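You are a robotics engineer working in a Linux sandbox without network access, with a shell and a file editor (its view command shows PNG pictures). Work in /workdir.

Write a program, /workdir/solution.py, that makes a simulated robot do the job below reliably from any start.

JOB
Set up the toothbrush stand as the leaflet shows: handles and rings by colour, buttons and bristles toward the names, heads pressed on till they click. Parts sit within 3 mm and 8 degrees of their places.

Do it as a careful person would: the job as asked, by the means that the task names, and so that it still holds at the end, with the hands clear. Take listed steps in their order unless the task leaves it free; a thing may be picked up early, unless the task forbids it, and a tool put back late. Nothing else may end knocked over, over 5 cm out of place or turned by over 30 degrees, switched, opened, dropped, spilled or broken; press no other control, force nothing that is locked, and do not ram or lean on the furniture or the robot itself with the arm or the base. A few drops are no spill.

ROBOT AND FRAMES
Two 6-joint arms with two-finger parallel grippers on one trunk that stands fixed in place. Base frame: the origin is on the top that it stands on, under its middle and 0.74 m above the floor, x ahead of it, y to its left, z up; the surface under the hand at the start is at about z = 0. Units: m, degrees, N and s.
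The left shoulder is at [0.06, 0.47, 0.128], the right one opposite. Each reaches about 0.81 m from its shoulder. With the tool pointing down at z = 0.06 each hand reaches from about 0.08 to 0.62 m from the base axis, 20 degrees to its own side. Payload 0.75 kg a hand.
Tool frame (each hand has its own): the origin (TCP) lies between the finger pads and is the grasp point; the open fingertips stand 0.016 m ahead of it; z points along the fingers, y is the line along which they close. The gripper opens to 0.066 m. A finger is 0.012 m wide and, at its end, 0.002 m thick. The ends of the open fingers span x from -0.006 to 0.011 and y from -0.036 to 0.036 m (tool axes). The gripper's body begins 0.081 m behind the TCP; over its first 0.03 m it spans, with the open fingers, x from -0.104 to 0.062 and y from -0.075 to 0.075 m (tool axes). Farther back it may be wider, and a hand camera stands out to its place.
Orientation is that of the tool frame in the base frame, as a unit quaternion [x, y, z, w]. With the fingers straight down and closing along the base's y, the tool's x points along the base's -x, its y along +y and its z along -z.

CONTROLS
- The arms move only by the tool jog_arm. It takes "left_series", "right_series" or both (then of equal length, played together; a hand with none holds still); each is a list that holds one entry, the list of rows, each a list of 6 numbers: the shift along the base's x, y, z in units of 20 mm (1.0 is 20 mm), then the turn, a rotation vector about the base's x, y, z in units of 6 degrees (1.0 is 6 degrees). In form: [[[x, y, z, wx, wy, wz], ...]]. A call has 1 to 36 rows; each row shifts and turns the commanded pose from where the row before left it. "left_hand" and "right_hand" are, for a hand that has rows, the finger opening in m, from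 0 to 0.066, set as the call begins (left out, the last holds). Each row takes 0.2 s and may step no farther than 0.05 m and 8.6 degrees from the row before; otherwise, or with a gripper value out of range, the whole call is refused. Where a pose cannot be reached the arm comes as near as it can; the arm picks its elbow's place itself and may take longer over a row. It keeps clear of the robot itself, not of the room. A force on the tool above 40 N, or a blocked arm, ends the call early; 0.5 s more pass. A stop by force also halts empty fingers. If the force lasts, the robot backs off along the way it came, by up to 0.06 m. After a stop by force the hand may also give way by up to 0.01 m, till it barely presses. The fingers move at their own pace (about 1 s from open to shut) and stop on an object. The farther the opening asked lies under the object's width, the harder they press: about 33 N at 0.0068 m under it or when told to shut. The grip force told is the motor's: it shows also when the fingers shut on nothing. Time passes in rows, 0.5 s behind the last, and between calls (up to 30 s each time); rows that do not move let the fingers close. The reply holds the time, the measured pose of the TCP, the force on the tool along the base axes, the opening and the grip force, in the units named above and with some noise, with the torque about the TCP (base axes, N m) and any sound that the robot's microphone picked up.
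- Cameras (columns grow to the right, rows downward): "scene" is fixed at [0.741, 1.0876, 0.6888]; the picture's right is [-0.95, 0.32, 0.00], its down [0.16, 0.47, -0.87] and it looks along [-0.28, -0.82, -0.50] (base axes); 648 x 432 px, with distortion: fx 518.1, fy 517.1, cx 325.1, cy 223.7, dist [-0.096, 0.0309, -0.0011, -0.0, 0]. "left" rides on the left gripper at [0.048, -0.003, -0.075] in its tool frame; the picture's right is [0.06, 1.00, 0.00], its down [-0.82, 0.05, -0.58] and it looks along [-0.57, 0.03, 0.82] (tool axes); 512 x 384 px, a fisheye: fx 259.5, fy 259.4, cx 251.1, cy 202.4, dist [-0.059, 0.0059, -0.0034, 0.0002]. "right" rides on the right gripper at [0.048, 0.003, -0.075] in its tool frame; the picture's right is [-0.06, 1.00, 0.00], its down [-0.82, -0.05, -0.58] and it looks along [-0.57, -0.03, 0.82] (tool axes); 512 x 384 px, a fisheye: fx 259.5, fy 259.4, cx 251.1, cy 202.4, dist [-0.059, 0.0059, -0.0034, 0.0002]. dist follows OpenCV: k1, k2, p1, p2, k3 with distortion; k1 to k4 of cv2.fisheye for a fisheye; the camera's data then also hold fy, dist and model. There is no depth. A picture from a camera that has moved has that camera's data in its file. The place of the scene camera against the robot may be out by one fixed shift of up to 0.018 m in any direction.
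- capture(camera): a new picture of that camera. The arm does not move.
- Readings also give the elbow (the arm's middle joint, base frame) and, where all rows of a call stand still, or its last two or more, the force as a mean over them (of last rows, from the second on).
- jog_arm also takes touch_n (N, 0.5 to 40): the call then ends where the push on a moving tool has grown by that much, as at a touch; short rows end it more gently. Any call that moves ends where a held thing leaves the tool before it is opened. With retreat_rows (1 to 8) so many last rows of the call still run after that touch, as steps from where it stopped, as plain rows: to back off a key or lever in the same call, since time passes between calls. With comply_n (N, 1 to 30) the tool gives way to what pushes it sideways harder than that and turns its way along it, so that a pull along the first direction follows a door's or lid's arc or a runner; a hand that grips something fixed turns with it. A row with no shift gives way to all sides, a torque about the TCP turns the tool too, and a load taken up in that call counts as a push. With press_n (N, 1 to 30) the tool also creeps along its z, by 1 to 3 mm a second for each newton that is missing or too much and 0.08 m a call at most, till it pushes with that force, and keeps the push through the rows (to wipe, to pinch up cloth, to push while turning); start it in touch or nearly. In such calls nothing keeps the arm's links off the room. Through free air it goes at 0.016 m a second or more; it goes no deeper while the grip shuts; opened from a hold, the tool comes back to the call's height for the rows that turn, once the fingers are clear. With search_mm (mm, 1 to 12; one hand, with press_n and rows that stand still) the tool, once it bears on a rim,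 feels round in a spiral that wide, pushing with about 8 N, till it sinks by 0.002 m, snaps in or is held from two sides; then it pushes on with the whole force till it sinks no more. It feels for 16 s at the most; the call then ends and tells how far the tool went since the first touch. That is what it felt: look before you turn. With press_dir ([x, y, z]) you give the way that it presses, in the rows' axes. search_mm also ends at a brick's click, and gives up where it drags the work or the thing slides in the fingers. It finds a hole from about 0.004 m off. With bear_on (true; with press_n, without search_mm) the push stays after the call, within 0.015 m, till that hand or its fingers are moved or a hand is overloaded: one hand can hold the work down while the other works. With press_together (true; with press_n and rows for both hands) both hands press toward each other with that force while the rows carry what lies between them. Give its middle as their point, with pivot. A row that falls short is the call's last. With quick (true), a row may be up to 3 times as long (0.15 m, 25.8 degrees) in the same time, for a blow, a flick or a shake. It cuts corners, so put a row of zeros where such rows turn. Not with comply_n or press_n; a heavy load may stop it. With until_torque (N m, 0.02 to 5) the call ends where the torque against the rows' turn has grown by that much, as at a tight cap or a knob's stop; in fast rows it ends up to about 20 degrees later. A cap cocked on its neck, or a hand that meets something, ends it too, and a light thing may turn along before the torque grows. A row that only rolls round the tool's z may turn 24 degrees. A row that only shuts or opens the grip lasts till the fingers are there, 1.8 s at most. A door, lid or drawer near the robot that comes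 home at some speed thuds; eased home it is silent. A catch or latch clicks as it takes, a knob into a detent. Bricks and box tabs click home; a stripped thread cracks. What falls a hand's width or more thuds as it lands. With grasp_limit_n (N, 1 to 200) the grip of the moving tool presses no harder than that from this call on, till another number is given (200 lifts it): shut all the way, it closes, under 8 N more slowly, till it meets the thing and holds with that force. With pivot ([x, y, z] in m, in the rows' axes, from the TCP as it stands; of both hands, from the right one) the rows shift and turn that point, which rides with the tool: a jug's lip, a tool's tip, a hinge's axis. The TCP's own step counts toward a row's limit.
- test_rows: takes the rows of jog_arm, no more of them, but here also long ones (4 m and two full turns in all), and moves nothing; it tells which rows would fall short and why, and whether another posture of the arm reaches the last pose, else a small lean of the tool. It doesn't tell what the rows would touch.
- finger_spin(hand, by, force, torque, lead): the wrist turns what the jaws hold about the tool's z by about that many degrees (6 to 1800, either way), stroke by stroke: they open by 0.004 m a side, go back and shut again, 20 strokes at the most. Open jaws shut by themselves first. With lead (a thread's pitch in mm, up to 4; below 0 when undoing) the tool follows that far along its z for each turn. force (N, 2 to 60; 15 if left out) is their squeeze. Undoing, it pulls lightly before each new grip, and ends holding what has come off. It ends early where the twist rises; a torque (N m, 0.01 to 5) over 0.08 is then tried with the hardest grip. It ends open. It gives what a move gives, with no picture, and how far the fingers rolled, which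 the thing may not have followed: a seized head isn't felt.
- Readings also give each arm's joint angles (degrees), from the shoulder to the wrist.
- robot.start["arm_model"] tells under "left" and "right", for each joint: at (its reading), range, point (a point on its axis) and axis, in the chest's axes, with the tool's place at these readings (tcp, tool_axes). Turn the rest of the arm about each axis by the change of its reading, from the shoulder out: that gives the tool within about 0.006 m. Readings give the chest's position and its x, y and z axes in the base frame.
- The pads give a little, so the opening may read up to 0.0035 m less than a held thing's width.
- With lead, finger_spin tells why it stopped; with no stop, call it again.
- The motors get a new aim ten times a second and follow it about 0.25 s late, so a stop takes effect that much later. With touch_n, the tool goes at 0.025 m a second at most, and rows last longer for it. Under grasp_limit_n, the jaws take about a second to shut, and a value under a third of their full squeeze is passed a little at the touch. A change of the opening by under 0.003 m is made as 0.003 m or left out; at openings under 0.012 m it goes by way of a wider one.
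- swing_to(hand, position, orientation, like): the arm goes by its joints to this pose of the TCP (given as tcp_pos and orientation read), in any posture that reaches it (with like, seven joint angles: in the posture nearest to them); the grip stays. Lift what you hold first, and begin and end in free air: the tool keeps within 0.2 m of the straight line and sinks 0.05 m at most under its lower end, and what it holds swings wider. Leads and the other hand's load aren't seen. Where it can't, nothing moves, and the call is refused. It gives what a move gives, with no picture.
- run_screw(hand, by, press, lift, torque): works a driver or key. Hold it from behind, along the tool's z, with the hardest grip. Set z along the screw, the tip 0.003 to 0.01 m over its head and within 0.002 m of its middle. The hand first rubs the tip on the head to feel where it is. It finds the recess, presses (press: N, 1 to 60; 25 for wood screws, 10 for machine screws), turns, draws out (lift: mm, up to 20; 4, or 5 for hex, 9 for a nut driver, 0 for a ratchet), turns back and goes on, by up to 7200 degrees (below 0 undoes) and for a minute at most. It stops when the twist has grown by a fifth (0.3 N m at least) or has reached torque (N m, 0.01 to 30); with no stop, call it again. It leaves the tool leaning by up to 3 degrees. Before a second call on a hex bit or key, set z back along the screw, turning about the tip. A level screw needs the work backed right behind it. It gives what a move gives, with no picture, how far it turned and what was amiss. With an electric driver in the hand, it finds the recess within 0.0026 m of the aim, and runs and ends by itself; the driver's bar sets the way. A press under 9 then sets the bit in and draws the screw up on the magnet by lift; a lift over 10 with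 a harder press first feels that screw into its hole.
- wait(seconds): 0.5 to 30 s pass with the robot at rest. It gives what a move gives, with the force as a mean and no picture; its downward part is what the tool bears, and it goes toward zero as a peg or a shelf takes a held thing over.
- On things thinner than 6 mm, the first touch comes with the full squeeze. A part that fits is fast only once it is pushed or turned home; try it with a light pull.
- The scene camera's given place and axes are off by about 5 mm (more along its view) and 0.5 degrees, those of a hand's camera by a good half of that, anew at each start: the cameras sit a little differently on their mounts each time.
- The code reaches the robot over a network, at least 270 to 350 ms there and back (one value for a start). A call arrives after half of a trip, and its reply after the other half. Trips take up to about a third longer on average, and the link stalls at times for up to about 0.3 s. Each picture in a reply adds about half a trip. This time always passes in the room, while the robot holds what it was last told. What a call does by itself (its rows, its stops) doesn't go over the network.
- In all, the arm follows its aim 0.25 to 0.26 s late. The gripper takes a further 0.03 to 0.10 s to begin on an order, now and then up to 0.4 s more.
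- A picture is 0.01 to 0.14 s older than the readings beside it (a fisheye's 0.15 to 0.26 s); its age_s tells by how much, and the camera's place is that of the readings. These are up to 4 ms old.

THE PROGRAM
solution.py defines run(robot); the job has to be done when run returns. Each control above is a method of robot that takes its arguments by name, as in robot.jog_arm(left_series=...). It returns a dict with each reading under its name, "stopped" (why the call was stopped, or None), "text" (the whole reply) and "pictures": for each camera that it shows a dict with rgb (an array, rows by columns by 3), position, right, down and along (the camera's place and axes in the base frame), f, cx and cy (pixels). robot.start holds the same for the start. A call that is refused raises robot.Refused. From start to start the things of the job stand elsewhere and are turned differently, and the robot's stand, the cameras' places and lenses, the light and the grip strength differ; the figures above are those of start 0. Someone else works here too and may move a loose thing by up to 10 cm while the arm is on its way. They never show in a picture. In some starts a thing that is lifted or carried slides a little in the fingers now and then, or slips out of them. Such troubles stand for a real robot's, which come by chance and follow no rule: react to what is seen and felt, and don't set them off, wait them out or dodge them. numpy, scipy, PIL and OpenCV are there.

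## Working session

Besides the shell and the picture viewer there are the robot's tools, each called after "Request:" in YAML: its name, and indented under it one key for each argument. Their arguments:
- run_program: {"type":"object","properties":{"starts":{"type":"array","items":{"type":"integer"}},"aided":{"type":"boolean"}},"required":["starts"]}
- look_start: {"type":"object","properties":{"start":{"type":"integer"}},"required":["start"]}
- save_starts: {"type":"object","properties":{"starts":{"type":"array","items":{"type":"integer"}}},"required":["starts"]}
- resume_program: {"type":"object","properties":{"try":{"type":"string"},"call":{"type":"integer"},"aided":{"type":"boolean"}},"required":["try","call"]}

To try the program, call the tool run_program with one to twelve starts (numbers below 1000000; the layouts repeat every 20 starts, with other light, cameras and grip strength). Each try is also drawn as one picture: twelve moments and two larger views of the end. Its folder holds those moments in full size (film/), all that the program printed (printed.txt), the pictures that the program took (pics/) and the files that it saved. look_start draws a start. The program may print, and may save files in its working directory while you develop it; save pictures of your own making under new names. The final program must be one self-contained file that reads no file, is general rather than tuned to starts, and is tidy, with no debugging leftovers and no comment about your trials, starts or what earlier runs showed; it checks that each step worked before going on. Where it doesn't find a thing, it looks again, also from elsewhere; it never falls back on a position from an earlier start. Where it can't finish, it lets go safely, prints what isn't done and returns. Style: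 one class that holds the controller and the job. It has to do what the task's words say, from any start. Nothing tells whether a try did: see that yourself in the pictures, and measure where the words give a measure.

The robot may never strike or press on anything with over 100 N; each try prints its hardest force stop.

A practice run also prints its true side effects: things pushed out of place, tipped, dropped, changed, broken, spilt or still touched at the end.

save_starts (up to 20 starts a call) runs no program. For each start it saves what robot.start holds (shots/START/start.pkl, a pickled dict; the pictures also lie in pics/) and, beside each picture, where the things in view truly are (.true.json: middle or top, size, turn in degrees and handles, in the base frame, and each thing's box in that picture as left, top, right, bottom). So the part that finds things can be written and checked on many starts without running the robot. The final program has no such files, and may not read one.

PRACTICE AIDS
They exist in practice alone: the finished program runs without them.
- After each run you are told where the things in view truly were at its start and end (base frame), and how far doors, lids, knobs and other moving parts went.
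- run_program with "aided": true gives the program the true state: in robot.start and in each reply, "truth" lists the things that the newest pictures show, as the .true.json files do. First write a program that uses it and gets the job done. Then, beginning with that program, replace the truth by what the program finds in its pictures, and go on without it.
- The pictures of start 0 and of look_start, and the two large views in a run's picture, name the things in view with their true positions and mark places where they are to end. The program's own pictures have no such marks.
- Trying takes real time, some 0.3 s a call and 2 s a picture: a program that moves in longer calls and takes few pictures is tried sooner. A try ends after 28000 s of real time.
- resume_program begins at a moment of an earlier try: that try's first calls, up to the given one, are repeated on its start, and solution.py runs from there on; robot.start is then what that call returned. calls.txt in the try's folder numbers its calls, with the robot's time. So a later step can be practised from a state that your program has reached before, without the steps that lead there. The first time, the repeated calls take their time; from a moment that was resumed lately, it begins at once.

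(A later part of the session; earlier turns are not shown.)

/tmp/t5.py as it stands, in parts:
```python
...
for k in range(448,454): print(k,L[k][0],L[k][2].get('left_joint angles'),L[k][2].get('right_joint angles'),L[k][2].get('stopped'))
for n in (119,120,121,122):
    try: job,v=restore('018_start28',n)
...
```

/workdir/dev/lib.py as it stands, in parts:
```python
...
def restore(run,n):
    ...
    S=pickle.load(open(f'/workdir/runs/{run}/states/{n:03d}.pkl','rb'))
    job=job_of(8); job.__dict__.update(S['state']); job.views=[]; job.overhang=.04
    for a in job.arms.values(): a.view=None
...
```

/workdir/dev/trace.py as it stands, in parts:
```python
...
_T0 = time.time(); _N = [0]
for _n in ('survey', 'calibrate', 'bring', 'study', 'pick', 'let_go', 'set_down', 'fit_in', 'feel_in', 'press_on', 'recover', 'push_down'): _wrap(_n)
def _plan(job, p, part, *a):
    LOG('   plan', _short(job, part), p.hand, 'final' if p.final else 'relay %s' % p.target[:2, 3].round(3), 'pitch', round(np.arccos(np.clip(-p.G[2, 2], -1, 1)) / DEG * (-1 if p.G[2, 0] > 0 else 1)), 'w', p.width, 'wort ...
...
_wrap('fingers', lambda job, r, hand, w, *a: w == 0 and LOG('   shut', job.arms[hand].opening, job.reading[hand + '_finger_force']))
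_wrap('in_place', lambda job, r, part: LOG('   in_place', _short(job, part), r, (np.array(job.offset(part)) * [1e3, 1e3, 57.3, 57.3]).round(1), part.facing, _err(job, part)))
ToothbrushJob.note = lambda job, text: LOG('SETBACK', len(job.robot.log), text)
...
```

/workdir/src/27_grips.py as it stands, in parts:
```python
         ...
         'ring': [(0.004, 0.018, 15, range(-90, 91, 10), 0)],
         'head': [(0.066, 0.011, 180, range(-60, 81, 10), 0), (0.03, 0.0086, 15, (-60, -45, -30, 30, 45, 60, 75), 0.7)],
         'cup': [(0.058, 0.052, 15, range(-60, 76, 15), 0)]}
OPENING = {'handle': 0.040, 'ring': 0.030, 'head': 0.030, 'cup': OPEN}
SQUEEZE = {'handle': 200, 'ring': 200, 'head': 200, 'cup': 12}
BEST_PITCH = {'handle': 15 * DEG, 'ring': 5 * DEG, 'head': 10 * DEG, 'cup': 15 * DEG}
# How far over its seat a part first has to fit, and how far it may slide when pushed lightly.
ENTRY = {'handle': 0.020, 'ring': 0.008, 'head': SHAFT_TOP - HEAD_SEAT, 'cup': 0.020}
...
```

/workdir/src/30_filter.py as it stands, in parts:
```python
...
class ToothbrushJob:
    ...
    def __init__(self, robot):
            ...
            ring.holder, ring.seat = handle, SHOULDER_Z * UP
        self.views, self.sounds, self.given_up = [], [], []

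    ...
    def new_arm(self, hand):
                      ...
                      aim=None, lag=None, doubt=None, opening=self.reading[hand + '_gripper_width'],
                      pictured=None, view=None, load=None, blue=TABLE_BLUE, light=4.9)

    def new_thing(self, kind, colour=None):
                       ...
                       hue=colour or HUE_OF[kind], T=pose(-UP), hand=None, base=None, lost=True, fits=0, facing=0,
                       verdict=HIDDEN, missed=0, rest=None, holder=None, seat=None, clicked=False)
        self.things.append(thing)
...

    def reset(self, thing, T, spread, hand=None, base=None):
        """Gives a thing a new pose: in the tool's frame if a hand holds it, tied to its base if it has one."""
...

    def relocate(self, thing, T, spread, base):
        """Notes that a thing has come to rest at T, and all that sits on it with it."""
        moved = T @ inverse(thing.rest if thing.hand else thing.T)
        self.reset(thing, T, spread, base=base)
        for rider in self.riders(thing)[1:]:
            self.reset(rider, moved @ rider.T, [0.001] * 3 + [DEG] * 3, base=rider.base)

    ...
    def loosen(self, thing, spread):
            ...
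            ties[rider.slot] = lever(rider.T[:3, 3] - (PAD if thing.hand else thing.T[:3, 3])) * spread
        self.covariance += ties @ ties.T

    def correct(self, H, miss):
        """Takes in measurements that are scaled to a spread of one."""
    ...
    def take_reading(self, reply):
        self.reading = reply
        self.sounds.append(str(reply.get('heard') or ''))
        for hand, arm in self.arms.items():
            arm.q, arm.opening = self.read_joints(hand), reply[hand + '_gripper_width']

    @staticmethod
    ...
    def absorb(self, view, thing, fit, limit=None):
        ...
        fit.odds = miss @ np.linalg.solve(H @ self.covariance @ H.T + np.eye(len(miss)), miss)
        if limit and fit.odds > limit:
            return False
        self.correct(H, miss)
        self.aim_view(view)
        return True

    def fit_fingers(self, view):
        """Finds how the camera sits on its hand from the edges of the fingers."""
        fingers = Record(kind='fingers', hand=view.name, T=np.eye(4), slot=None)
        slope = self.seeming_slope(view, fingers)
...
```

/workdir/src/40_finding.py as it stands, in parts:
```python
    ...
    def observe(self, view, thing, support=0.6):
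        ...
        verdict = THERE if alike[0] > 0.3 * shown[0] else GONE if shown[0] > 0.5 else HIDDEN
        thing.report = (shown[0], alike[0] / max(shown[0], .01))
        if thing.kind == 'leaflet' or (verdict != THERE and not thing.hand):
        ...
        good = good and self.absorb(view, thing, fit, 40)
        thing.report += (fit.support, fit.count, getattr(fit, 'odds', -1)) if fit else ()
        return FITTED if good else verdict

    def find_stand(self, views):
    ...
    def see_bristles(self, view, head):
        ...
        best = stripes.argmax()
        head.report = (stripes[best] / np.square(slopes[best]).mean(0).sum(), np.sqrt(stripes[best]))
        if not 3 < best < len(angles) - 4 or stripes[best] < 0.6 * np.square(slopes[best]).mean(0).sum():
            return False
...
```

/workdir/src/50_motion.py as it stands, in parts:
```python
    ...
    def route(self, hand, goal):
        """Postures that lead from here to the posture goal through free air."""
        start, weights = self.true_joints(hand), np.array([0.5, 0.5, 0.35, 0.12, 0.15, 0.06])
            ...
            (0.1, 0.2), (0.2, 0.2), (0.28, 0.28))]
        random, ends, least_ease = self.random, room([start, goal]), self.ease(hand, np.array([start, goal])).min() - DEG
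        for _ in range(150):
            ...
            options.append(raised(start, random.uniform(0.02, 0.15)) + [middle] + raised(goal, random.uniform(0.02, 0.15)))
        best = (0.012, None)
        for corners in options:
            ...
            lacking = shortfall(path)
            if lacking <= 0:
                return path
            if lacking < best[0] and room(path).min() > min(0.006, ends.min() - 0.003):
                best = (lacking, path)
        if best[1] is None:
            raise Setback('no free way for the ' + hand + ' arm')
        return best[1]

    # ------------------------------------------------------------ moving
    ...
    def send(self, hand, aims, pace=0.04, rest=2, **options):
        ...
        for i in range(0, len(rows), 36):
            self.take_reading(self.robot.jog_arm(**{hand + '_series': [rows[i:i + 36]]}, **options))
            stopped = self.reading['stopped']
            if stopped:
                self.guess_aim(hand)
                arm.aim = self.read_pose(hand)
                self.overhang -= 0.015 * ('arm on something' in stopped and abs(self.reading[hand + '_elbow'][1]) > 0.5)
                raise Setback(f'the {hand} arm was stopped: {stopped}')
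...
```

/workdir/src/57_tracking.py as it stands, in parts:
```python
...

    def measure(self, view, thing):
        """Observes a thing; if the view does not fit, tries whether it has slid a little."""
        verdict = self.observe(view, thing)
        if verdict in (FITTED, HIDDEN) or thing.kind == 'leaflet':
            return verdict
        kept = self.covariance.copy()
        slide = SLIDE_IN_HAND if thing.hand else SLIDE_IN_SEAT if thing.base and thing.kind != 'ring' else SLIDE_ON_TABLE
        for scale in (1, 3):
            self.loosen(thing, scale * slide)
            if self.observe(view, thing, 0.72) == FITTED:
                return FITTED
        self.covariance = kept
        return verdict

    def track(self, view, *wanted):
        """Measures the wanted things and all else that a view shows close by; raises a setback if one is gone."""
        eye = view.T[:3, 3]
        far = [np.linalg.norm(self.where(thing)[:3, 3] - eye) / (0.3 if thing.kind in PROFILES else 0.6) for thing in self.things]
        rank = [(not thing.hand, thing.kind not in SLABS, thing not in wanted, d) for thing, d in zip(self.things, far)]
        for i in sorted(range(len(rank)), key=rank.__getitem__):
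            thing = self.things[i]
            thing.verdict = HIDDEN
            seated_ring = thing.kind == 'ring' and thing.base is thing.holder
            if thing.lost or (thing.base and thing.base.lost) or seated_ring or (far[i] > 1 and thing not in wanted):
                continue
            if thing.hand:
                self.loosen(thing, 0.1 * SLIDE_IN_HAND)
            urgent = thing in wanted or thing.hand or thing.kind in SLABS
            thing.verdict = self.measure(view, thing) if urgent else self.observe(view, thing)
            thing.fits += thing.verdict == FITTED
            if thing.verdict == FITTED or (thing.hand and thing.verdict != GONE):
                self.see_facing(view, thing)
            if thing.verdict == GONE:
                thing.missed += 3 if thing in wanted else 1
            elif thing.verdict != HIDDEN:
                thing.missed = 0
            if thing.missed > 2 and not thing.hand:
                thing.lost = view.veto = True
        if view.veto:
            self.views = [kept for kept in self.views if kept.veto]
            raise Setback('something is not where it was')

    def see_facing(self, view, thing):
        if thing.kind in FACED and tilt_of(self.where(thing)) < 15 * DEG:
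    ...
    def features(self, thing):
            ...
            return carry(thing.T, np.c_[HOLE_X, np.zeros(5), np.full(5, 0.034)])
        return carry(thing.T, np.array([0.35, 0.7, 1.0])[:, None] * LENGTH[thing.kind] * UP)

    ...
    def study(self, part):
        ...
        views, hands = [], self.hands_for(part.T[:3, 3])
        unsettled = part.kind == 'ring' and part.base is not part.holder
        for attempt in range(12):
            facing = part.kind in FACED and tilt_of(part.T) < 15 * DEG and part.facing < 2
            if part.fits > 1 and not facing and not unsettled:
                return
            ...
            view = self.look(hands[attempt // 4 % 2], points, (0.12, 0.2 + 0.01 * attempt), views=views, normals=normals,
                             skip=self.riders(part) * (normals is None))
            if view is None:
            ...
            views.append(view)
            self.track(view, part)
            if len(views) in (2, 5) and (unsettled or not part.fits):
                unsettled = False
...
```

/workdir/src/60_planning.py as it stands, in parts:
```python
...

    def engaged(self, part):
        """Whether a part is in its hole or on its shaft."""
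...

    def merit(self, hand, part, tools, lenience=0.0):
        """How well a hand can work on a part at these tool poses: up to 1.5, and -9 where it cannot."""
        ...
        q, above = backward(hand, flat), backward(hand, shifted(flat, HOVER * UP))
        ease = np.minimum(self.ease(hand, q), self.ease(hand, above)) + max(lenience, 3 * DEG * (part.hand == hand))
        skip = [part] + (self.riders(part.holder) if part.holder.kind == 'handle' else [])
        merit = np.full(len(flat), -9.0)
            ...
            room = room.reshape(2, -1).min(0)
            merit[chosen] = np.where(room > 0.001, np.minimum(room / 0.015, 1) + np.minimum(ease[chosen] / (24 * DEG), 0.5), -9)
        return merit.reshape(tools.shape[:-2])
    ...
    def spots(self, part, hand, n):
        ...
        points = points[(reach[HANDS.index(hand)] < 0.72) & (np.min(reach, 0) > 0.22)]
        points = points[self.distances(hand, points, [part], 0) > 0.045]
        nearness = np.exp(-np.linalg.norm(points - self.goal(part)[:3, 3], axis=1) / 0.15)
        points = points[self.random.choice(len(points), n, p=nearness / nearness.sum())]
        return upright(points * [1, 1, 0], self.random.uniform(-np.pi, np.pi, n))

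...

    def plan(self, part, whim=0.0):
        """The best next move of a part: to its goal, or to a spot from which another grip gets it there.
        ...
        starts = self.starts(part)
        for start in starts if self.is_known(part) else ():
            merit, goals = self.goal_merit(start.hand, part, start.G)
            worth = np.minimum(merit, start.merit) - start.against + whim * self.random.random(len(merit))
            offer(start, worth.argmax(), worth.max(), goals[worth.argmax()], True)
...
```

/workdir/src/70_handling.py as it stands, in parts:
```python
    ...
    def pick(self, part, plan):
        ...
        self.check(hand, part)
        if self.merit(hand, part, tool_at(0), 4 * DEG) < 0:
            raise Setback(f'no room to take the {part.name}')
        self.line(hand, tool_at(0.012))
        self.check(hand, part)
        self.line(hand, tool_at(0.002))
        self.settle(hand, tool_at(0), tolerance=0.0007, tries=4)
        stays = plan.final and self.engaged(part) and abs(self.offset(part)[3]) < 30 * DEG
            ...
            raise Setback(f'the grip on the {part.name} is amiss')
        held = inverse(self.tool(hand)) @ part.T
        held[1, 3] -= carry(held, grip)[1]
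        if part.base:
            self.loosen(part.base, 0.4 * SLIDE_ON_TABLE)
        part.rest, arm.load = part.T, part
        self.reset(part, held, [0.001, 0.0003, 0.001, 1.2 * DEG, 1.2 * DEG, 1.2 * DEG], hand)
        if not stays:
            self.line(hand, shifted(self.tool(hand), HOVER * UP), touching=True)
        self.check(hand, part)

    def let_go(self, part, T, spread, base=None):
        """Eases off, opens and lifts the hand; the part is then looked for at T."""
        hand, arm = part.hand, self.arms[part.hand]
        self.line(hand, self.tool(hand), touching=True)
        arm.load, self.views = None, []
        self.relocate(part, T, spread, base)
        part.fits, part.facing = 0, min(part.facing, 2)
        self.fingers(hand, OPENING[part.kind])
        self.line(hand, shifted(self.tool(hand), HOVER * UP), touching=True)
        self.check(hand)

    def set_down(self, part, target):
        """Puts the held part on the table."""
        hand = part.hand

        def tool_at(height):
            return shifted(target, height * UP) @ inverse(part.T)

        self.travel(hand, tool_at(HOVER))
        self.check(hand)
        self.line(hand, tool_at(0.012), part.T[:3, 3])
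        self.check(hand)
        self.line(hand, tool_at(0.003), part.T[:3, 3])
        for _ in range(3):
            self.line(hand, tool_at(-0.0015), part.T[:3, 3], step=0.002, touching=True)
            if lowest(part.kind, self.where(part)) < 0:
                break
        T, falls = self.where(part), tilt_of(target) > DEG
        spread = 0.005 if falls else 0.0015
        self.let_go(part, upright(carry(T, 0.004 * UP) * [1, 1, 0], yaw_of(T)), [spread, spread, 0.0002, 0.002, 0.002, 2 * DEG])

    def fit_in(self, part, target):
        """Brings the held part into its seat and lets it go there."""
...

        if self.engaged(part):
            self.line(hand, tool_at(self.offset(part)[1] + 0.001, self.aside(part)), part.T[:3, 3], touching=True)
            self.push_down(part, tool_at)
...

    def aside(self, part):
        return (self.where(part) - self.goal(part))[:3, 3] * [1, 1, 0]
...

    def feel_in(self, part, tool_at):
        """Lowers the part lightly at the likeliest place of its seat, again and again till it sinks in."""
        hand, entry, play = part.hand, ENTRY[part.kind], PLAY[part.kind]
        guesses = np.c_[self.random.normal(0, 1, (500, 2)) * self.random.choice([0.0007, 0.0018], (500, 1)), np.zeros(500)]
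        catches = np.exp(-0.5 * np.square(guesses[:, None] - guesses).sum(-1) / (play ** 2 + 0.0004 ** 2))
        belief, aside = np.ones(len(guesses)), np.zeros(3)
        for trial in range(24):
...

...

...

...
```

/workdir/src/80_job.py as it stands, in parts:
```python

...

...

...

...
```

```bash
cd /workdir && sed -i 's/for n in (119,120,121,122)/for n in (114,115)/' /tmp/t5.py && OMP_NUM_THREADS=1 python3 /tmp/t5.py | tail -6; cat > /tmp/t5b.py <<'E'
exec(open('/workdir/dev/lib.py').read())
job,v=restore('018_start28',115); job.ceiling=0
h='left'; q=job.true_joints(h); print((q/DEG).round(), job.tool(h).round(3))
print('room',job.clearance(h,np.array([q,PARKED]),job.arms[h].opening,job.load_of(h),beside=job.arms['right'].q))
for k in range(3):
    try: p=job.route(h,PARKED); print(len(p))
    except Setback as e: print(e)
E
OMP_NUM_THREADS=1 python3 /tmp/t5b.py
```

```text
114 [-83.  12. 112. -17.  66. -57.] [ -1. -22.  72.   1. 100.   0.]
room [0.026 0.138]
73
115 [-120.   24.  101.   44.   81. -128.] [ -1. -22.  72.   1. 100.   0.]
room [0.0201 0.138 ]
no free way for the left arm
[-120.   24.  101.   44.   81. -128.] [[-0.65   0.166  0.742 -0.005]
 [ 0.143  0.985 -0.096  0.087]
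 [-0.747  0.043 -0.664  0.069]
 [ 0.     0.     0.     1.   ]]
room [0.0201 0.103 ]
no free way for the left arm
120
no free way for the left arm
```

```bash
cd /workdir && cat > /tmp/e1.py <<'E'
exec(open('/workdir/dev/sub.py').read())
# ---- grips
sub('src/27_grips.py',"(-60, -45, -30, 30, 45, 60, 75), 0.7)]","(-75, -60, -45, -30, 30, 45, 60, 75), 0.7)]")
sub('src/27_grips.py',"'cup': [(0.058, 0.052, 15, range(-60, 76, 15), 0)]}","'cup': [(0.05, 0.051, 15, range(-60, 76, 15), 0)]}")
sub('src/27_grips.py',"'cup': 12}","'cup': 22}")
between('src/27_grips.py',"# How far over its seat","HOVER =","""# How far over its seat a part first has to fit, how far aside it may be there, and how hard it may be pressed.
ENTRY = {'handle': 0.020, 'ring': 0.008, 'head': SHAFT_TOP - HEAD_SEAT, 'cup': 0.020}
PLAY = {'handle': 0.0006, 'ring': 0.0012, 'head': 0.0018, 'cup': 0.0006}
PRESS = {'handle': 8, 'ring': 0, 'head': 40, 'cup': 12}
""")
# ---- filter
sub('src/30_filter.py',"BASES =","SLIDE_IN_GRASP = np.array([0.0003, 0.003, 0.0003, 1.5 * DEG, 0.8 * DEG, 1.5 * DEG])\nBASES =")
sub('src/30_filter.py',"self.views, self.sounds, self.given_up = [], [], []","self.views, self.given_up = [], []")
sub('src/30_filter.py',"pictured=None, view=None, load=None,","pictured=None, view=None, load=None, trail=[],")
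sub('src/30_filter.py',"verdict=HIDDEN, missed=0, rest=None,","verdict=HIDDEN, missed=0, steady=0, rest=None,")
between('src/30_filter.py',"    def reset(","    def relocate(",'''    def reset(self, thing, T, spread, base=None):
        """Gives a thing a new resting pose, tied to that of its base if it has one."""
        thing.T, thing.hand, thing.base, thing.lost, thing.missed = T, None, base, False, 0
        self.covariance[thing.slot, :] = self.covariance[:, thing.slot] = 0
        if base:
            tie = lever(T[:3, 3] - base.T[:3, 3])
            self.covariance[thing.slot, :] = tie @ self.covariance[base.slot, :]
            self.covariance[:, thing.slot] = self.covariance[:, base.slot] @ tie.T
        self.loosen(thing, spread)

    def attach(self, part, hand, grip):
        """Notes that a part now rides with a tool, whose pads have drawn its point grip to their middle."""
        tool, change = self.tool(hand), np.eye(len(self.covariance))
        change[part.slot] -= lever(part.T[:3, 3] - tool[:3, 3]) @ self.tool_slope(hand)
        change[part.slot] = np.kron(np.eye(2), tool[:3, :3].T) @ change[part.slot]
        self.covariance = change @ self.covariance @ change.T
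        part.rest, part.T, part.hand, part.base = part.T, inverse(tool) @ part.T, hand, None
        self.arms[hand].load = part
        self.loosen(part, SLIDE_IN_GRASP)
        H, spread = np.zeros((2, len(self.covariance))), np.array([0.0002, 0.5 * DEG])
        H[:, part.slot] = lever(part.T[:3, :3] @ grip)[1], np.r_[0, 0, 0, np.cross(part.T[:3, 2], [0, 1, 0])]
        self.correct(H / spread[:, None], -np.array([carry(part.T, grip)[1], part.T[1, 2]]) / spread)

''')
sub('src/30_filter.py',"self.reset(thing, T, spread, base=base)","self.reset(thing, T, spread, base)")
sub('src/30_filter.py',"[0.001] * 3 + [DEG] * 3, base=rider.base)","[0.001] * 3 + [DEG] * 3, rider.base)")
sub('src/30_filter.py',"        self.covariance += ties @ ties.T\n","        self.covariance += ties @ ties.T\n        thing.steady = 0\n")
sub('src/30_filter.py','''        self.sounds.append(str(reply.get('heard') or ''))
        for hand, arm in self.arms.items():
            arm.q, arm.opening = self.read_joints(hand), reply[hand + '_gripper_width']
''','''        clicked = any(sound in str(reply.get('heard')) for sound in ('snap', 'click'))
        for hand, arm in self.arms.items():
            arm.q, arm.opening = self.read_joints(hand), reply[hand + '_gripper_width']
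            if clicked and arm.load and self.engaged(arm.load, 0.015):
                arm.load.clicked = True
''')
sub('src/30_filter.py','''        if limit and fit.odds > limit:
            return False
        self.correct(H, miss)
''','''        if limit and fit.odds > limit:
            return False
        # A hand sees what it holds alike every time, so that further pictures add nothing.
        if not (thing.slot and thing.hand == view.name and thing.steady > 1 and fit.odds < 10):
            self.correct(H, miss)
        thing.steady += 1
''')
sub('src/30_filter.py',"T=np.eye(4), slot=None)","T=np.eye(4), slot=None, steady=0)")
# ---- finding
sub('src/40_finding.py',"thing.report = (shown[0], alike[0] / max(shown[0], .01))","thing.report = (shown[0], alike[0] / max(shown[0], .01))  # DEV")
sub('src/40_finding.py',"getattr(fit, 'odds', -1)) if fit else ()","getattr(fit, 'odds', -1)) if fit else ()  # DEV")
sub('src/40_finding.py',"np.sqrt(stripes[best]))\n","np.sqrt(stripes[best]))  # DEV\n")
sub('src/40_finding.py',"        return FITTED if good else verdict\n","""        if thing.hand and not good:
            return GONE if fit and fit.support < 0.5 and len(fit.good) > 30 else THERE if fit else HIDDEN
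        return FITTED if good else verdict

    def see_ring(self, view, ring):
        \"\"\"Tells whether a ring is on its handle: it then covers the white collar with its colour.\"\"\"
        T = self.where(ring.holder)
        eye = carry(inverse(T), view.T[:3, 3]) - SHOULDER_Z * UP
        angles = np.arctan2(eye[1], eye[0]) + np.arange(-40, 41, 10) * DEG
        uv = project(view, carry(T, np.c_[0.00475 * np.cos(angles), 0.00475 * np.sin(angles), SHOULDER_Z + 0.003 + 0 * angles]))
        blocked = view.blocked.copy()
        for other in self.things:
            if other.kind in PART_BALLS and not other.lost and other is not ring and other is not ring.holder:
                if np.linalg.norm(self.where(other)[:2, 3] - T[:2, 3]) > 0.015 and self.in_front(view, other, ring.holder):
                    self.draw_balls(blocked, view, self.balls_of(other))
        if ring.holder.verdict != FITTED or unit(eye)[2] > 0.94 or sample(1 - blocked.astype(np.float32), uv).min() < 0.9:
            return HIDDEN
        share = sample(view.like[ring.hue], uv).mean()
        ring.report = (share, unit(eye)[2])  # DEV
        return FITTED if share > 0.6 else GONE if share < 0.15 else HIDDEN
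""")
# ---- motion: the way it came is an option
sub('src/50_motion.py','''        random, ends, least_ease''','''        trail = self.arms[hand].trail
        options += [trail[::-1][:n] + raised(goal, 0.1) for n in range(2, len(trail) + 1)]
        random, ends, least_ease''')
sub('src/50_motion.py',"best = (0.012, None)","best = (0.012, None, None)")
sub('src/50_motion.py','''            if lacking <= 0:
                return path
            if lacking < best[0] and room(path).min() > min(0.006, ends.min() - 0.003):
                best = (lacking, path)
        if best[1] is None:
            raise Setback('no free way for the ' + hand + ' arm')
        return best[1]
''','''            if lacking < best[0] and room(path).min() > min(0.006, ends.min() - 0.004):
                best = (lacking, path, corners)
            if best[0] <= 0:
                break
        if best[1] is None:
            raise Setback(f'no free way for the {hand} arm')
        trail[:] = (trail + [start] + best[2] + [goal])[-16:]
        return best[1]
''')
sub('src/50_motion.py','''        """Postures that lead from here to the posture goal through free air."""''','''        """Postures that lead from here to the posture goal through free air; the way that it came is one choice."""''')
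sub('src/50_motion.py','''            self.take_reading(self.robot.jog_arm(**{hand + '_series': [rows[i:i + 36]]}, **options))
''','''            try:
                self.take_reading(self.robot.jog_arm(**{hand + '_series': [rows[i:i + 36]]}, **options))
            except self.robot.Refused as refusal:
                self.guess_aim(hand)
                raise Setback(f'a move was refused: {refusal}')
''')
# ---- tracking
between('src/57_tracking.py',"    def measure(","    def see_facing(",'''    def measure(self, view, thing):
        """Observes a thing; if the view does not fit, tries whether it has slid a little."""
        verdict = self.observe(view, thing)
        if verdict in (FITTED, HIDDEN) or thing.kind == 'leaflet':
            return verdict
        kept = self.covariance.copy(), thing.steady
        slide = SLIDE_IN_HAND if thing.hand else SLIDE_IN_SEAT if thing.base and thing.kind != 'ring' else SLIDE_ON_TABLE
        for scale in (1, 3) + (np.array([5, 0, 5, 0, 6, 0]),) * 3 * bool(thing.hand and verdict == GONE):
            self.loosen(thing, scale * slide)
            if self.observe(view, thing, 0.72) == FITTED:
                return FITTED
        self.covariance, thing.steady = kept
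        return verdict

    def track(self, view, *wanted):
        """Measures the wanted things and all else that a view shows close by; raises a setback if one is gone."""
        eye = view.T[:3, 3]
        far = [np.linalg.norm(self.where(thing)[:3, 3] - eye) / (0.3 if thing.kind in PROFILES else 0.6) for thing in self.things]
        rank = [(not thing.hand, thing.kind not in SLABS, self.is_worn(thing), thing not in wanted, d)
                for thing, d in zip(self.things, far)]
        for i in sorted(range(len(rank)), key=rank.__getitem__):
            thing = self.things[i]
            thing.verdict = HIDDEN
            if thing.lost or (thing.base and thing.base.lost) or (far[i] > 1 and thing not in wanted):
                continue
            urgent = thing in wanted or thing.hand or thing.kind in SLABS
            thing.verdict = (self.see_ring if self.is_worn(thing) else self.measure if urgent else self.observe)(view, thing)
            thing.fits += thing.verdict == FITTED
            if thing.verdict == FITTED or (thing.hand and thing.verdict != GONE):
                self.see_facing(view, thing)
            if thing.verdict == GONE:
                thing.missed += 3 if thing in wanted and not thing.hand and not self.is_worn(thing) else 1
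            elif thing.verdict == FITTED or (thing.verdict == THERE and not thing.hand):
                thing.missed = 0
            if thing.missed > 2 and not thing.hand:
                thing.lost = view.veto = True
        if view.veto:
            self.views = [kept for kept in self.views if kept.veto]
            raise Setback('something is not where it was')

    @staticmethod
    def is_worn(thing):
        return thing.kind == 'ring' and thing.base is thing.holder

''')
# ---- planning
between('src/60_planning.py',"    def engaged(","    def merit(",'''    def engaged(self, part, slack=0.004):
        """Whether a part is in its hole or on its shaft."""
        aside, above, lean, _ = self.offset(part)
        return aside < slack and above < ENTRY[part.kind] - 0.004 and lean < 12 * DEG

''')
sub('src/60_planning.py',"np.where(room > 0.001, np.minimum(room / 0.015, 1)","np.where(room > (-0.001 if lenience else 0.001), np.clip(room / 0.015, 0, 1)")
sub('src/60_planning.py',"""        ease = np.minimum(self.ease(hand, q), self.ease(hand, above)) + max(lenience, 3 * DEG * (part.hand == hand))
""","""        lenience = max(lenience, 3 * DEG * (part.hand == hand))
        ease = np.minimum(self.ease(hand, q), self.ease(hand, above)) + lenience
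""")
sub('src/60_planning.py','''        points = points[self.distances(hand, points, [part], 0) > 0.045]
        nearness = np.exp(-np.linalg.norm(points - self.goal(part)[:3, 3], axis=1) / 0.15)
        points = points[self.random.choice(len(points), n, p=nearness / nearness.sum())]
''','''        room = np.clip(self.distances(hand, points, [part], 0) / 0.05 - 0.9, 0, 1) * np.where(self.on_table(points, 0.12), 1, 0.1)
        liking = room ** 3 * np.exp(-np.linalg.norm(points - self.goal(part)[:3, 3], axis=1) / 0.15)
        points = points[self.random.choice(len(points), n, p=liking / liking.sum())]
''')
sub('src/60_planning.py',"worth = np.minimum(merit, start.merit) - start.against + whim","worth = np.sort([merit, start.merit], 0).T @ [0.8, 0.2] - start.against + whim")
sub('src/60_planning.py',"def plan(self, part, whim=0.0):","def plan(self, part, whim=0.0, to_goal=True):")
sub('src/60_planning.py',"for start in starts if self.is_known(part) else ():","for start in starts if to_goal and self.is_known(part) else ():")
E
python3 /tmp/e1.py && grep -n "reset(" src/*.py dev/aid.py dev/t_plan.py dev/lib.py | cut -c1-150
```

```text
src/30_filter.py:77:    def reset(self, thing, T, spread, base=None):
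src/30_filter.py:103:        self.reset(thing, T, spread, base)
src/30_filter.py:105:            self.reset(rider, moved @ rider.T, [0.001] * 3 + [DEG] * 3, rider.base)
src/40_finding.py:223:        self.reset(stand, found[0][0], [0.05, 0.05, 0.0002, 0.05 * DEG, 0.05 * DEG, 6 * DEG])
src/70_handling.py:40:        self.reset(part, held, [0.001, 0.0003, 0.001, 1.2 * DEG, 1.2 * DEG, 1.2 * DEG], hand)
dev/aid.py:38:        job.reset(job.new_thing(k, t['name'].split()[0] if k in ('handle', 'ring') else None), T, [.0005, .0005, .0001, .001, .001, .006
dev/aid.py:42:        job.reset(job.new_thing('block'), upright(P.mean(0) * [1, 1, 0], np.arctan2(d[1], d[0]) + np.pi / 2), [.002] * 6)
dev/aid.py:45:        job.reset(job.new_thing('board'), upright(P.mean(0) * [1, 1, 0], yaw_of(H[0].T)) @ pose([-0.028, 0, 0]), [.002] * 6)
dev/t_plan.py:7:        t=next(t for t in free if t.name==o.name); free.remove(t); job.reset(t,o.T,np.zeros(6)); t.facing=t.fits=2
dev/t_plan.py:28:        job.reset(part,job.goal(part),np.zeros(6),base=part.holder); out.append(s)
```

```bash
cd /workdir && cat > /tmp/e2.py <<'E'
exec(open('/workdir/dev/sub.py').read())
f='src/70_handling.py'
between(f,"        held = inverse(self.tool(hand)) @ part.T","    def aside(",'''        if part.base:
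            self.loosen(part.base, 0.4 * SLIDE_ON_TABLE)
        self.attach(part, hand, grip)
        if not stays:
            part.clicked = False
            self.line(hand, shifted(self.tool(hand), HOVER * UP), touching=True)
        self.check(hand, part)

    def let_go(self, part, T, spread, base=None):
        """Eases off, opens and lifts the hand; the part is then looked for at T."""
        hand, arm = part.hand, self.arms[part.hand]
        self.line(hand, self.tool(hand), touching=True)
        arm.load, self.views = None, []
        self.relocate(part, T, spread, base)
        part.fits, part.facing = 0, min(part.facing, 1)
        self.fingers(hand, OPENING[part.kind])
        self.line(hand, shifted(self.tool(hand), HOVER * UP), touching=True)
        self.check(hand)

    def set_down(self, part, target, forced=False):
        """Puts the held part on the table, unless that was only for want of knowing how it is held."""
        hand, unknown = part.hand, not self.is_known(part)

        def tool_at(height):
            return shifted(target, height * UP) @ inverse(part.T)

        self.travel(hand, tool_at(HOVER))
        self.check(hand)
        if unknown and self.is_known(part) and not forced:
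            return
        self.confirm_way(part, hand, tool_at(0))
        self.line(hand, tool_at(0.012), part.T[:3, 3])
        self.check(hand)
        self.settle(hand, tool_at(0.004), part.T[:3, 3], 0.002)
        for depth in (0.003, 0.006, 0.009):
            self.line(hand, tool_at(-depth), part.T[:3, 3], step=0.002, touching=True)
            if self.miss(hand, tool_at(-depth), part.T[:3, 3])[2] > 0.0018 and lowest(part.kind, self.where(part)) < 0.001:
                break
        T, falls = self.where(part), tilt_of(target) > DEG
        spread = 0.005 if falls else 0.0015
        self.let_go(part, upright(carry(T, 0.004 * UP) * [1, 1, 0], yaw_of(T)), [spread, spread, 0.0002, 0.002, 0.002, 2 * DEG])

    def confirm_way(self, part, hand, tool):
        if self.merit(hand, part, tool, 4 * DEG) < 0:
            raise Setback(f'no room to work on the {part.name}')

    def fit_in(self, part, target):
        """Brings the held part into its seat and lets it go there."""
        hand, kind, holder = part.hand, part.kind, part.holder
        spin = upright((0, 0, 0), yaw_of(target) - yaw_of(self.goal(part)))

        def tool_at(height, aside=np.zeros(3)):
            return shifted(self.goal(part) @ spin @ pose(height * UP), aside) @ inverse(part.T)

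        if self.engaged(part):
            aside = self.aside(part) / 2
            self.line(hand, tool_at(self.offset(part)[1] + 0.001, aside), part.T[:3, 3], touching=True)
        else:
            self.aim_at_seat(part, backward(hand, tool_at(HOVER)))
            self.travel(hand, tool_at(HOVER))
            self.check(hand, holder)
            self.confirm_way(part, hand, tool_at(0))
            self.line(hand, tool_at(ENTRY[kind] + 0.008), part.T[:3, 3])
            aside = self.feel_in(part, tool_at)
        self.press_home(part, tool_at, aside)
        self.loosen(self.stand, 0.4 * SLIDE_ON_TABLE)
        if holder is not self.stand:
            self.loosen(holder, 0.3 * SLIDE_IN_SEAT)
        _, above, _, turned = self.offset(part)
        stuck = above * (above > 0.003 and kind == 'head' and not part.clicked)
        self.let_go(part, self.goal(part) @ upright(stuck * UP, turned), [0.0003, 0.0003, 0.0012, 0.5 * DEG, 0.5 * DEG, 1.5 * DEG], holder)

''')
between(f,"    def feel_in(","    def recover(",'''    def feel_in(self, part, tool_at):
        """Lowers the part lightly at the likeliest place of its seat till it sinks in; tells where that was."""
        hand, entry, play = part.hand, ENTRY[part.kind], PLAY[part.kind]
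        guesses = np.c_[self.random.normal(0, 1, (500, 2)) * self.random.choice([0.0008, 0.002], (500, 1)), np.zeros(500)]
        catches = np.exp(-0.5 * np.square(guesses[:, None] - guesses).sum(-1) / (play ** 2 + 0.0004 ** 2))
        belief, aside = np.ones(len(guesses)), np.zeros(3)
        for _ in range(12):
            self.check_hold(part)
            self.settle(hand, tool_at(entry + 0.003, aside), part.T[:3, 3], 0.0003 + 0.3 * play)
            self.line(hand, tool_at(entry - 0.005, aside), part.T[:3, 3], step=0.002, touching=True)
            tried = self.aside(part)
            if self.offset(part)[1] < entry - 0.002 and self.push_down(part, tool_at, tried) < 0.002:
                return tried
            if self.engaged(part, 0.008):
                self.check_hold(part)
                if self.engaged(part, 0.008):
                    return tried / 2
            belief *= 1 - 0.85 * np.exp(-0.5 * np.square(guesses - tried).sum(1) / play ** 2)
            aside = guesses[(catches @ belief).argmax()]
            self.line(hand, shifted(self.tool(hand), (entry + 0.005 - self.offset(part)[1]) * UP), part.T[:3, 3], touching=True)
        raise Setback(f'the {part.name} does not go in')

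    def check_hold(self, part):
        """Looks whether a part that has touched something still sits in the fingers as it did."""
        self.check(part.hand, part.holder)
        if not self.is_known(part):
            raise Setback(f'the {part.name} has moved in the fingers')

    def push_down(self, part, tool_at, aside, force=0):
        """Lowers a part that has entered its seat as far as it slides; tells how high over the seat it stays."""
        above = self.offset(part)[1]
        for _ in range(6):
            self.line(part.hand, tool_at(max(above - 0.007, -0.002), aside), part.T[:3, 3], step=0.002, force=force, touching=True)
            before, above = above, self.offset(part)[1]
            if above < 0.0003 or above > before - 0.0012:
                break
        return above

    def press_home(self, part, tool_at, aside):
        """Presses harder and harder till the part is on its seat; a head, till it clicks."""
        for force in range(0, PRESS[part.kind] + 1, 4):
            if part.clicked if part.kind == 'head' else self.offset(part)[1] < 0.0015:
                return
            self.push_down(part, tool_at, aside, force + 8 * (part.kind == 'head'))

''')
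sub(f,'''        if self.merit(hand, part, tool_at(0), 4 * DEG) < 0:
            raise Setback(f'no room to take the {part.name}')
''','''        self.confirm_way(part, hand, tool_at(0))
''')
sub(f,"tolerance=0.0007, tries=4)","tolerance=0.0007)")
sub(f,"arm.load and self.engaged(part)):","arm.load and self.engaged(part, 0.008)):")
sub(f,"        if self.engaged(part):\n            aside","        if self.engaged(part, 0.008):\n            aside")
sub('src/27_grips.py',"'ring': 0, 'head': 40,","'ring': 0, 'head': 36,")
open('/workdir/src/80_job.py','w').write('''
    # ------------------------------------------------------------ the job

    @staticmethod
    def is_known(part):
        return part.fits > 0 and part.missed < 3 and (part.facing > 1 or part.kind not in FACED)

    def in_place(self, part):
        if part.lost or part.hand or part.holder.lost or not self.is_known(part):
            return False
        aside, above, lean, turned = self.offset(part)
        return (aside < 0.0025 and abs(above) < 0.0025 and lean < 5 * DEG and abs(turned) < 5 * DEG
                and (part.clicked or part.kind != 'head'))

    def is_due(self, part):
        """Whether all is in place that has to be there before this part."""
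        if part.holder is self.stand:
            return True
        return self.in_place(part.holder) and (part.kind == 'ring' or self.in_place(self.rings[self.handles.index(part.holder)]))

    def persist(self, step, *arguments, tries=4):
        """Repeats a step after setbacks; tells whether it came to its end."""
        troubled = False
        for _ in range(tries):
            try:
                if troubled:
                    self.recover()
                step(*arguments)
                return True
            except (Setback, ValueError) as setback:
                self.note(setback)
                troubled = True
                self.setbacks += 1
        return False

    def note(self, setback):
        print('Trying again, as', setback)

    def bring(self, part):
        """Works on a part till it is seen in its place."""
        for _ in range(6):
            self.locate()
            if part.lost or part.holder.lost:
                return
            whim = min(0.15 * self.setbacks, 1)
            if not part.hand:
                self.study(part)
                if self.in_place(part):
                    return
                self.pick(part, self.plan(part, whim))
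            plan = self.plan(part, whim)
            (self.fit_in if plan.final else self.set_down)(part, plan.target)

    def put_aside(self, part):
        """Frees the hand of a part that could not be brought to its place."""
        if part.hand and self.engaged(part, 0.008):
            self.let_go(part, self.where(part), SLIDE_IN_SEAT, part.holder)
        elif part.hand:
            self.set_down(part, self.plan(part, 1, to_goal=False).target, forced=True)

    def inspect(self, part):
        """Looks anew at a part in its place, since later work may have disturbed it."""
        part.fits, part.facing = 0, min(part.facing, 1)
        self.loosen(part, 0.5 * SLIDE_IN_SEAT * [1, 1, 1, 1, 1, 4])

    def steps(self):
        """The parts, step by step as the leaflet lists them; within a step the far places come first."""
        worker = SHOULDER[self.hands_for(self.stand.T[:3, 3])[0]]
        handles = sorted(self.handles, key=lambda handle: -np.linalg.norm(self.goal(handle)[:3, 3] - worker))
        for head, handle in zip(self.heads, handles):
            head.holder, head.seat = handle, HEAD_SEAT * UP
        return [handles, [self.rings[self.handles.index(handle)] for handle in handles], self.heads, [self.cup]]

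    def assemble(self, steps):
        for step in steps:
            for part in step * 2:
                if self.is_due(part) and not self.in_place(part):
                    self.setbacks = 0
                    self.given_up = [thing for thing in self.given_up if thing is not part]
                    self.persist(self.bring, part, tries=10)
                    self.persist(self.put_aside, part, tries=6)
                    if part.hand:
                        return

    def do_job(self):
        if not self.persist(self.survey):
            print('Nothing is done: the stand cannot be found.')
            return
        for hand in HANDS:
            self.persist(self.calibrate, hand)
        steps = self.steps()
        self.assemble(steps)
        for handle in self.handles:
            self.inspect(handle)
        self.assemble(steps)
        for hand in HANDS:
            self.persist(self.park, hand)
        for part in sum(steps, []):
            if not self.in_place(part):
                print('Not done:', part.name, '' if part.holder is self.stand else 'on the ' + part.holder.name)


def run(robot):
    ToothbrushJob(robot).do_job()
''')
sub('src/30_filter.py',"self.views, self.given_up = [], []","self.views, self.given_up, self.setbacks = [], [], 0")
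f='src/57_tracking.py'
sub(f,'''        return carry(thing.T, np.array([0.35''','''        if self.is_worn(thing):
            return self.features(thing.holder)
        return carry(thing.T, np.array([0.35''')
sub(f,"unsettled = part.kind == 'ring' and part.base is not part.holder","worn = self.is_worn(part)\n        unsettled = part.kind == 'ring' and not worn")
sub(f,"if part.fits > 1 and not facing","if part.fits > (not worn) and not facing")
sub(f,"skip=self.riders(part) * (normals is None))","skip=self.riders(part.holder if worn else part) * (normals is None))")
sub(f,"            self.track(view, part)\n            if len(views) in (2, 5) and (unsettled or not part.fits):","            self.track(view, part, *[part.holder] * worn)\n            if len(views) in (2, 5) and not worn and (unsettled or not part.fits):")
E
python3 /tmp/e2.py && cat > /tmp/t7.py <<'E'
exec(open('/workdir/dev/lib.py').read())
run=sys.argv[1]; out=[]
for n in range(int(sys.argv[2]),int(sys.argv[3])):
    try: job,v=restore(run,n)
    except Exception as e: break
    if v.name=='scene': continue
    for t in job.things: t.steady=0
    for r in job.rings:
        hd=r.holder
        if hd.base is job.stand and not hd.hand and np.linalg.norm(hd.T[:3,3]-v.T[:3,3])<.3 and not r.hand:
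            hd.verdict=job.observe(v,hd); r.report=None
            res=job.see_ring(v,r)
            if r.report: out.append((n,r.hue,int(job.is_worn(r)),res[0],'%.2f %.2f'%r.report))
from collections import Counter
print(run,Counter((o[2],o[3]) for o in out)); print([o for o in out if (o[2],o[3]) not in ((0,'g'),(1,'f'))])
E
sed -i 's/job.views=\[\]; job.overhang=.04/job.views=[]; job.overhang=.04; job.setbacks=0; [setattr(t,"steady",getattr(t,"steady",0)) for t in job.things]; [setattr(a,"trail",getattr(a,"trail",[])) for a in job.arms.values()]/' dev/lib.py
export OMP_NUM_THREADS=1; (python3 /tmp/t7.py 018_start30 30 200; python3 /tmp/t7.py 018_start28 30 125) > /tmp/o1 2>&1 & (python3 /tmp/t7.py 018_start20 30 200;python3 /tmp/t7.py 018_start22 30 160) > /tmp/o2 2>&1; wait; cat /tmp/o1 /tmp/o2
```

```text
018_start30 Counter({(1, 'f'): 55, (0, 'g'): 29, (0, 'h'): 5})
[(72, 'pink', 0, 'h', '0.19 0.72'), (83, 'pink', 0, 'h', '0.15 0.67'), (84, 'pink', 0, 'h', '0.21 0.41'), (85, 'pink', 0, 'h', '0.17 0.61'), (96, 'pink', 0, 'h', '0.22 0.94')]
018_start28 Counter({(0, 'g'): 20, (1, 'f'): 5})
[]
018_start20 Counter({(1, 'f'): 47, (0, 'g'): 29, (0, 'h'): 1})
[(66, 'pink', 0, 'h', '0.20 0.54')]
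018_start22 Counter({(0, 'g'): 25, (1, 'f'): 10, (0, 'h'): 3})
[(51, 'pink', 0, 'h', '0.30 0.62'), (79, 'pink', 0, 'h', '0.43 0.88'), (80, 'pink', 0, 'h', '0.32 0.82')]
```

```bash
cd /workdir && cat > /tmp/e3.py <<'E'
exec(open('/workdir/dev/sub.py').read())
sub('src/40_finding.py',"GONE if share < 0.15","GONE if share < 0.35")
sub('src/70_handling.py',"0, min(part.facing, 1)","0, min(part.facing, 2)")
sub('src/80_job.py',"0, min(part.facing, 1)","0, min(part.facing, 2)")
sub('src/57_tracking.py',"and part.facing < 2\n","and part.facing < 2 + self.engaged(part)\n")
sub('src/80_job.py',"        print('Trying again, as', setback)","        print('Setback:', setback)")
# dev tracing
f='dev/trace.py'
sub(f,"'press_on', 'recover', 'push_down')","'press_home', 'recover', 'put_aside')")
sub(f,"def _plan(job, p, part, *a):","def _plan(job, p, part, *a, **k):")
between(f,"_wrap('in_place'",None,'''_study = ToothbrushJob.study
def _studied(job, part):
    _study(job, part); LOG('   in_place', _short(job, part), job.in_place(part), (np.array(job.offset(part)) * [1e3, 1e3, 57.3, 57.3]).round(1), part.facing, _err(job, part))
ToothbrushJob.study = _studied
class Abort(BaseException): pass
_SB = []
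def _note(job, e):
    LOG('SETBACK', len(job.robot.log), e); _SB.append(str(e)[:40])
    if not isinstance(e, Setback): LOG(traceback.format_exc()); _SB.append('EXC')
    if len(_SB) > MAX_SETBACKS: raise Abort
ToothbrushJob.note = _note
MAX_SETBACKS = 12
def run(robot):
    robot = Tap(robot); job = ToothbrushJob(robot); job._faces = []
    try: job.do_job()
    except Abort: print('aborted')
    except Exception:
        LOG(traceback.format_exc()); print(traceback.format_exc()[-300:])
    LOG('END', len(robot.log), _N[0], '%ds' % (time.time() - _T0)); print(len(robot.log), _N[0], '%ds' % (time.time() - _T0), _SB[:6])
    pickle.dump(robot.log, open('log.pkl', 'wb'))
''')
open('/workdir/dev/only_cup.py','w').write('''

_steps = ToothbrushJob.steps
def _few(job):
    s = _steps(job); job.handles_all = job.handles; return [s[3], s[0][:1], s[1][:1], s[2][:1]]
ToothbrushJob.steps = _few
MAX_SETBACKS = 6
''')
E
python3 /tmp/e3.py; export OMP_NUM_THREADS=1; python3 dev/t_plan.py 0 1 2 3 4 5 6 7 8 9 > /tmp/o1 2>&1 & python3 dev/t_plan.py 10 11 12 13 14 15 16 17 18 19 > /tmp/o2 2>&1; wait; cat /tmp/o1 /tmp/o2
```

```text
0 34s h:R15(1.12) h:R15(1.50) h:R15(1.50) h:R15(1.50) r:L40(1.32) r:L50(0.86) r:L>10(1.07)R10(1.47) r:L>20(1.02)R20(1.42) h:L>10(0.89)R50(1.29) h:L>10(1.05)R20(1.45) h:L>10(1.10)R10(1.50) h:L>10(1.10)R10(1.50) c:L30(1.42)
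1 6s h:L15(1.14) h:L30(1.42) h:L15(1.50) h:L15(1.50) r:R10(1.47) r:L-10(1.42) r:R0(1.47) r:R-10(1.34) h:R10(1.50) h:R10(1.50) h:R20(1.45) h:R40(0.85) c:L60(0.79)
2 21s h:R30(0.95) h:R30(1.42) h:R30(1.42) h:R45(1.34) r:L10(1.47) r:L10(1.47) r:L20(1.42) r:L60(0.39) h:L20(1.06) h:L>30(1.00)R10(1.50) h:L>40(0.94)R10(1.50) h:L>30(1.00)R10(1.50) c:L15(1.50)
3 12s h:L0(1.42) h:L15(1.50) h:L0(1.42) h:R45(1.34) r:R0(1.47) r:R0(1.47) r:R0(1.47) r:R0(1.47) h:R40(0.98) h:R>30(1.00)L10(1.50) h:R20(1.42) h:R10(1.50) c:R15(1.50)
4 18s h:R15(1.12) h:R60(1.26) h:R15(1.50) h:R45(1.32) r:L0(1.47) r:L0(1.47) r:L60(0.58) r:L30(1.37) h:L10(1.37) h:L>30(1.00)R30(1.40) h:L>40(0.94)R10(1.50) h:L>30(1.00)R10(1.50) c:L15(1.50)
5 3s h:R30(0.96) h:R30(0.76) h:R30(1.42) h:R30(1.42) r:L60(0.32) r:L60(0.79) r:L30(1.34) r:L20(1.42) h:L60c(0.44) h:L60c(0.52) h:L30c(0.37) h:L30c(0.70) c:L15(1.50)
6 13s h:R-45(0.74) h:R15(1.22) h:R30(1.42) h:R45(1.34) r:L0(1.47) r:L-10(1.38) r:L0(1.47) r:L-20(1.37) h:L10(1.50) h:L10(1.50) h:L40(1.34) h:L80(1.06) c:L>30(1.02)R15(1.50)
7 14s h:L15(1.02) h:L15(1.50) h:L45(1.34) h:L15(1.50) r:R0(1.47) r:R0(1.38) r:R20(1.42) r:L20(1.42) h:R40(1.17) h:R40(0.62) h:R>10(1.10)L10(1.50) h:R>10(1.10)L10(1.50) c:R15(1.50)
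8 13s h:L0(1.42) h:L15(1.50) h:L15(1.50) h:L45(1.23) r:L10(1.47) r:R10(1.47) r:R0(1.47) r:R0(1.47) h:R>50(0.89)L10(1.50) h:R60(0.94) h:R20(1.39) h:R10(1.50) c:R15(1.50)
9 121s h:R15(1.14) h:R15(1.42) h:R15(1.50) h:R15(1.50) r:L30(1.37) r:L40(1.32) r:L50(0.52) r:L>30(-2.40)L>30(-2.40)L>20(-2.40)L>-20(-2.40) h:L30c(0.67) h:L45c(0.20) h:L>10(-2.40)L>30(0.68)R50(1.12) h:L>40(0.94)R20(1.45) c:L15(1.50)
10 4s h:R0(1.42) h:R15(1.16) h:R15(1.16) h:R30(0.88) r:L40(1.32) r:L30(1.34) r:L20(1.42) r:L10(1.47) h:L45c(0.36) h:L40(1.20) h:L30(1.40) h:L20(1.45) c:L15(1.50)
11 12s h:L0(1.42) h:L15(1.44) h:L15(1.50) h:L15(1.25) r:R20(1.42) r:L10(1.47) r:R0(1.47) r:R0(1.47) h:R>50(0.89)L20(1.42) h:R60(0.79) h:R10(1.30) h:R10(1.50) c:R15(1.50)
12 17s h:L0(1.34) h:L15(1.50) h:L30(1.42) h:L15(1.50) r:R10(1.47) r:R10(1.47) r:L30(1.37) r:L10(1.44) h:R40(1.34) h:R60(0.43) h:R>10(1.10)L10(1.50) h:R>10(1.10)L10(1.50) c:L15(1.50)
13 61s h:R15(1.18) h:R15(1.50) h:R15(1.50) h:R15(1.50) r:L40(1.32) r:L50(0.95) r:L>30(0.09)R30(0.74) r:L>20(1.02)R10(1.47) h:L45c(0.60) h:L>40(0.16)R45c(0.56) h:L>10(0.47)R60(0.94) h:L>10(0.66)R60(1.10) c:L30(1.42)
14 26s h:R0(1.42) h:R15(1.50) h:R15(1.50) h:R15(1.50) r:L30(1.37) r:L40(1.24) r:R30(1.26) r:L>10(1.02)R20(1.42) h:L40(1.27) h:L>10(1.00)R30(1.40) h:L>10(0.89)R20(1.32) h:L>10(1.10)R10(1.50) c:L30(1.42)
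15 13s h:L0(1.42) h:L30(1.32) h:L15(1.50) h:R45(1.34) r:R30(1.37) r:R50(0.69) r:R-20(1.37) r:R10(1.47) h:R>40(0.94)L10(1.50) h:R>30(1.00)L10(1.50) h:R10(1.50) h:R10(1.50) c:R15(1.50)
16 12s h:L0(1.42) h:R45(1.34) h:L15(1.44) h:R45(1.34) r:R10(1.47) r:R0(1.47) r:R0(1.47) r:R0(1.47) h:R50(1.13) h:R>30(1.00)R20(1.45) h:R10(1.34) h:R10(1.50) c:R15(1.50)
17 33s h:R75(1.19) h:R15(1.50) h:R15(1.50) h:R15(1.50) r:L20(1.42) r:L30(1.37) r:L40(1.01) r:L50(0.65) h:L40(1.24) h:L>10(0.64)L60(1.08) h:L>10(-0.57)L>60(0.39)R60(0.88) h:L>50(0.01)R60(0.58) c:L15(1.50)
18 31s h:R75(1.19) h:R15(1.50) h:R15(1.50) h:R15(1.50) r:L30(1.37) r:L50(0.59) r:L50(0.79) r:L>10(1.07)R10(1.47) h:L60c(0.32) h:L>10(0.79)L70(1.19) h:L>10(0.32)R60(0.83) h:L>20(1.05)R10(1.50) c:L30(1.42)
19 21s h:R0(1.41) h:R15(1.50) h:R15(1.50) h:R15(1.50) r:L40(1.31) r:L50(1.13) r:R50(1.26) r:L>30(0.92)R10(1.47) h:L45c(0.60) h:L>10(0.94)R40(1.34) h:L>10(0.89)R50(1.29) h:L>30(1.00)R10(1.50) c:L30(1.42)
```

```bash
cd /workdir && tail -5 src/80_job.py && dev/build.sh dev/aid.py dev/trace.py dev/only_cup.py && python3 -c "import ast;ast.parse(open('solution.py').read())" && wc solution.py && cat dev/maps.py | head -30
```

```text
                print('Not done:', part.name, '' if part.holder is self.stand else 'on the ' + part.holder.name)


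def run(robot):
    ToothbrushJob(robot).do_job()
2369 solution.py
  2369  15903 127544 solution.py
exec(open('/workdir/dev/lib.py').read())
ims=[]
COLS={'teal':(0,200,200),'blue':(60,90,255),'pink':(255,100,180),'yellow':(240,220,0),None:(255,255,255)}
for i in range(20):
    job=job_of(i); from_truth(job,truth_of(i))
    S=230; im=np.full((int(1.0*S),int(1.7*S),3),40,np.uint8)
    P=lambda p:(int((0.85-p[1])*S),int((0.8-p[0])*S))
    for h in HANDS:
        cv2.circle(im,P(SHOULDER[h]),int(.1*S),(90,90,90),1); t=job.tool(h); cv2.line(im,P(SHOULDER[h]),P(t[:3,3]),(150,150,150),2); cv2.putText(im,'%.2f'%t[2,3],P(t[:3,3]),0,.35,(0,255,0))
    cv2.circle(im,P([0,0]),int(.04*S),(90,90,90),-1)
    sc=job.given_pose(start_of(i)['pictures']['scene']); e=sc[:3,3]; 
    for t in job.things:
        if t.kind in SLABS or t.kind=='leaflet':
            half=SLABS[t.kind][:2]/2 if t.kind in SLABS else np.array([.21,.0965])
            c=carry(t.T,np.c_[np.array([[-1,-1],[1,-1],[1,1],[-1,1]])*half,np.zeros(4)])
            cv2.polylines(im,[np.array([P(p) for p in c])],True,{'stand':(220,220,200),'block':(160,80,40),'board':(220,160,80),'leaflet':(255,255,255)}[t.kind],1); cv2.line(im,P(c[0]),P(c[1]),(255,0,0),1)
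    for t in job.things:
        if t.kind in PROFILES: cv2.circle(im,P(t.T[:3,3]),{'handle':3,'ring':2,'head':1,'cup':6}[t.kind],COLS[t.colour] if t.kind!='cup' else (0,200,0),-1 if t.kind!='ring' else 1)
    ims.append(np.pad(label(im,f'{i} cam {e.round(2)}'),((1,1),(1,1),(0,0)),constant_values=200))
save('/tmp/m.png',tile(ims,4))
save('/tmp/m2.png',tile([label(cv2.resize(np.asarray(start_of(i)['pictures']['scene']['rgb']),None,fx=.6,fy=.6,interpolation=cv2.INTER_AREA),i) for i in range(20)],4))
```

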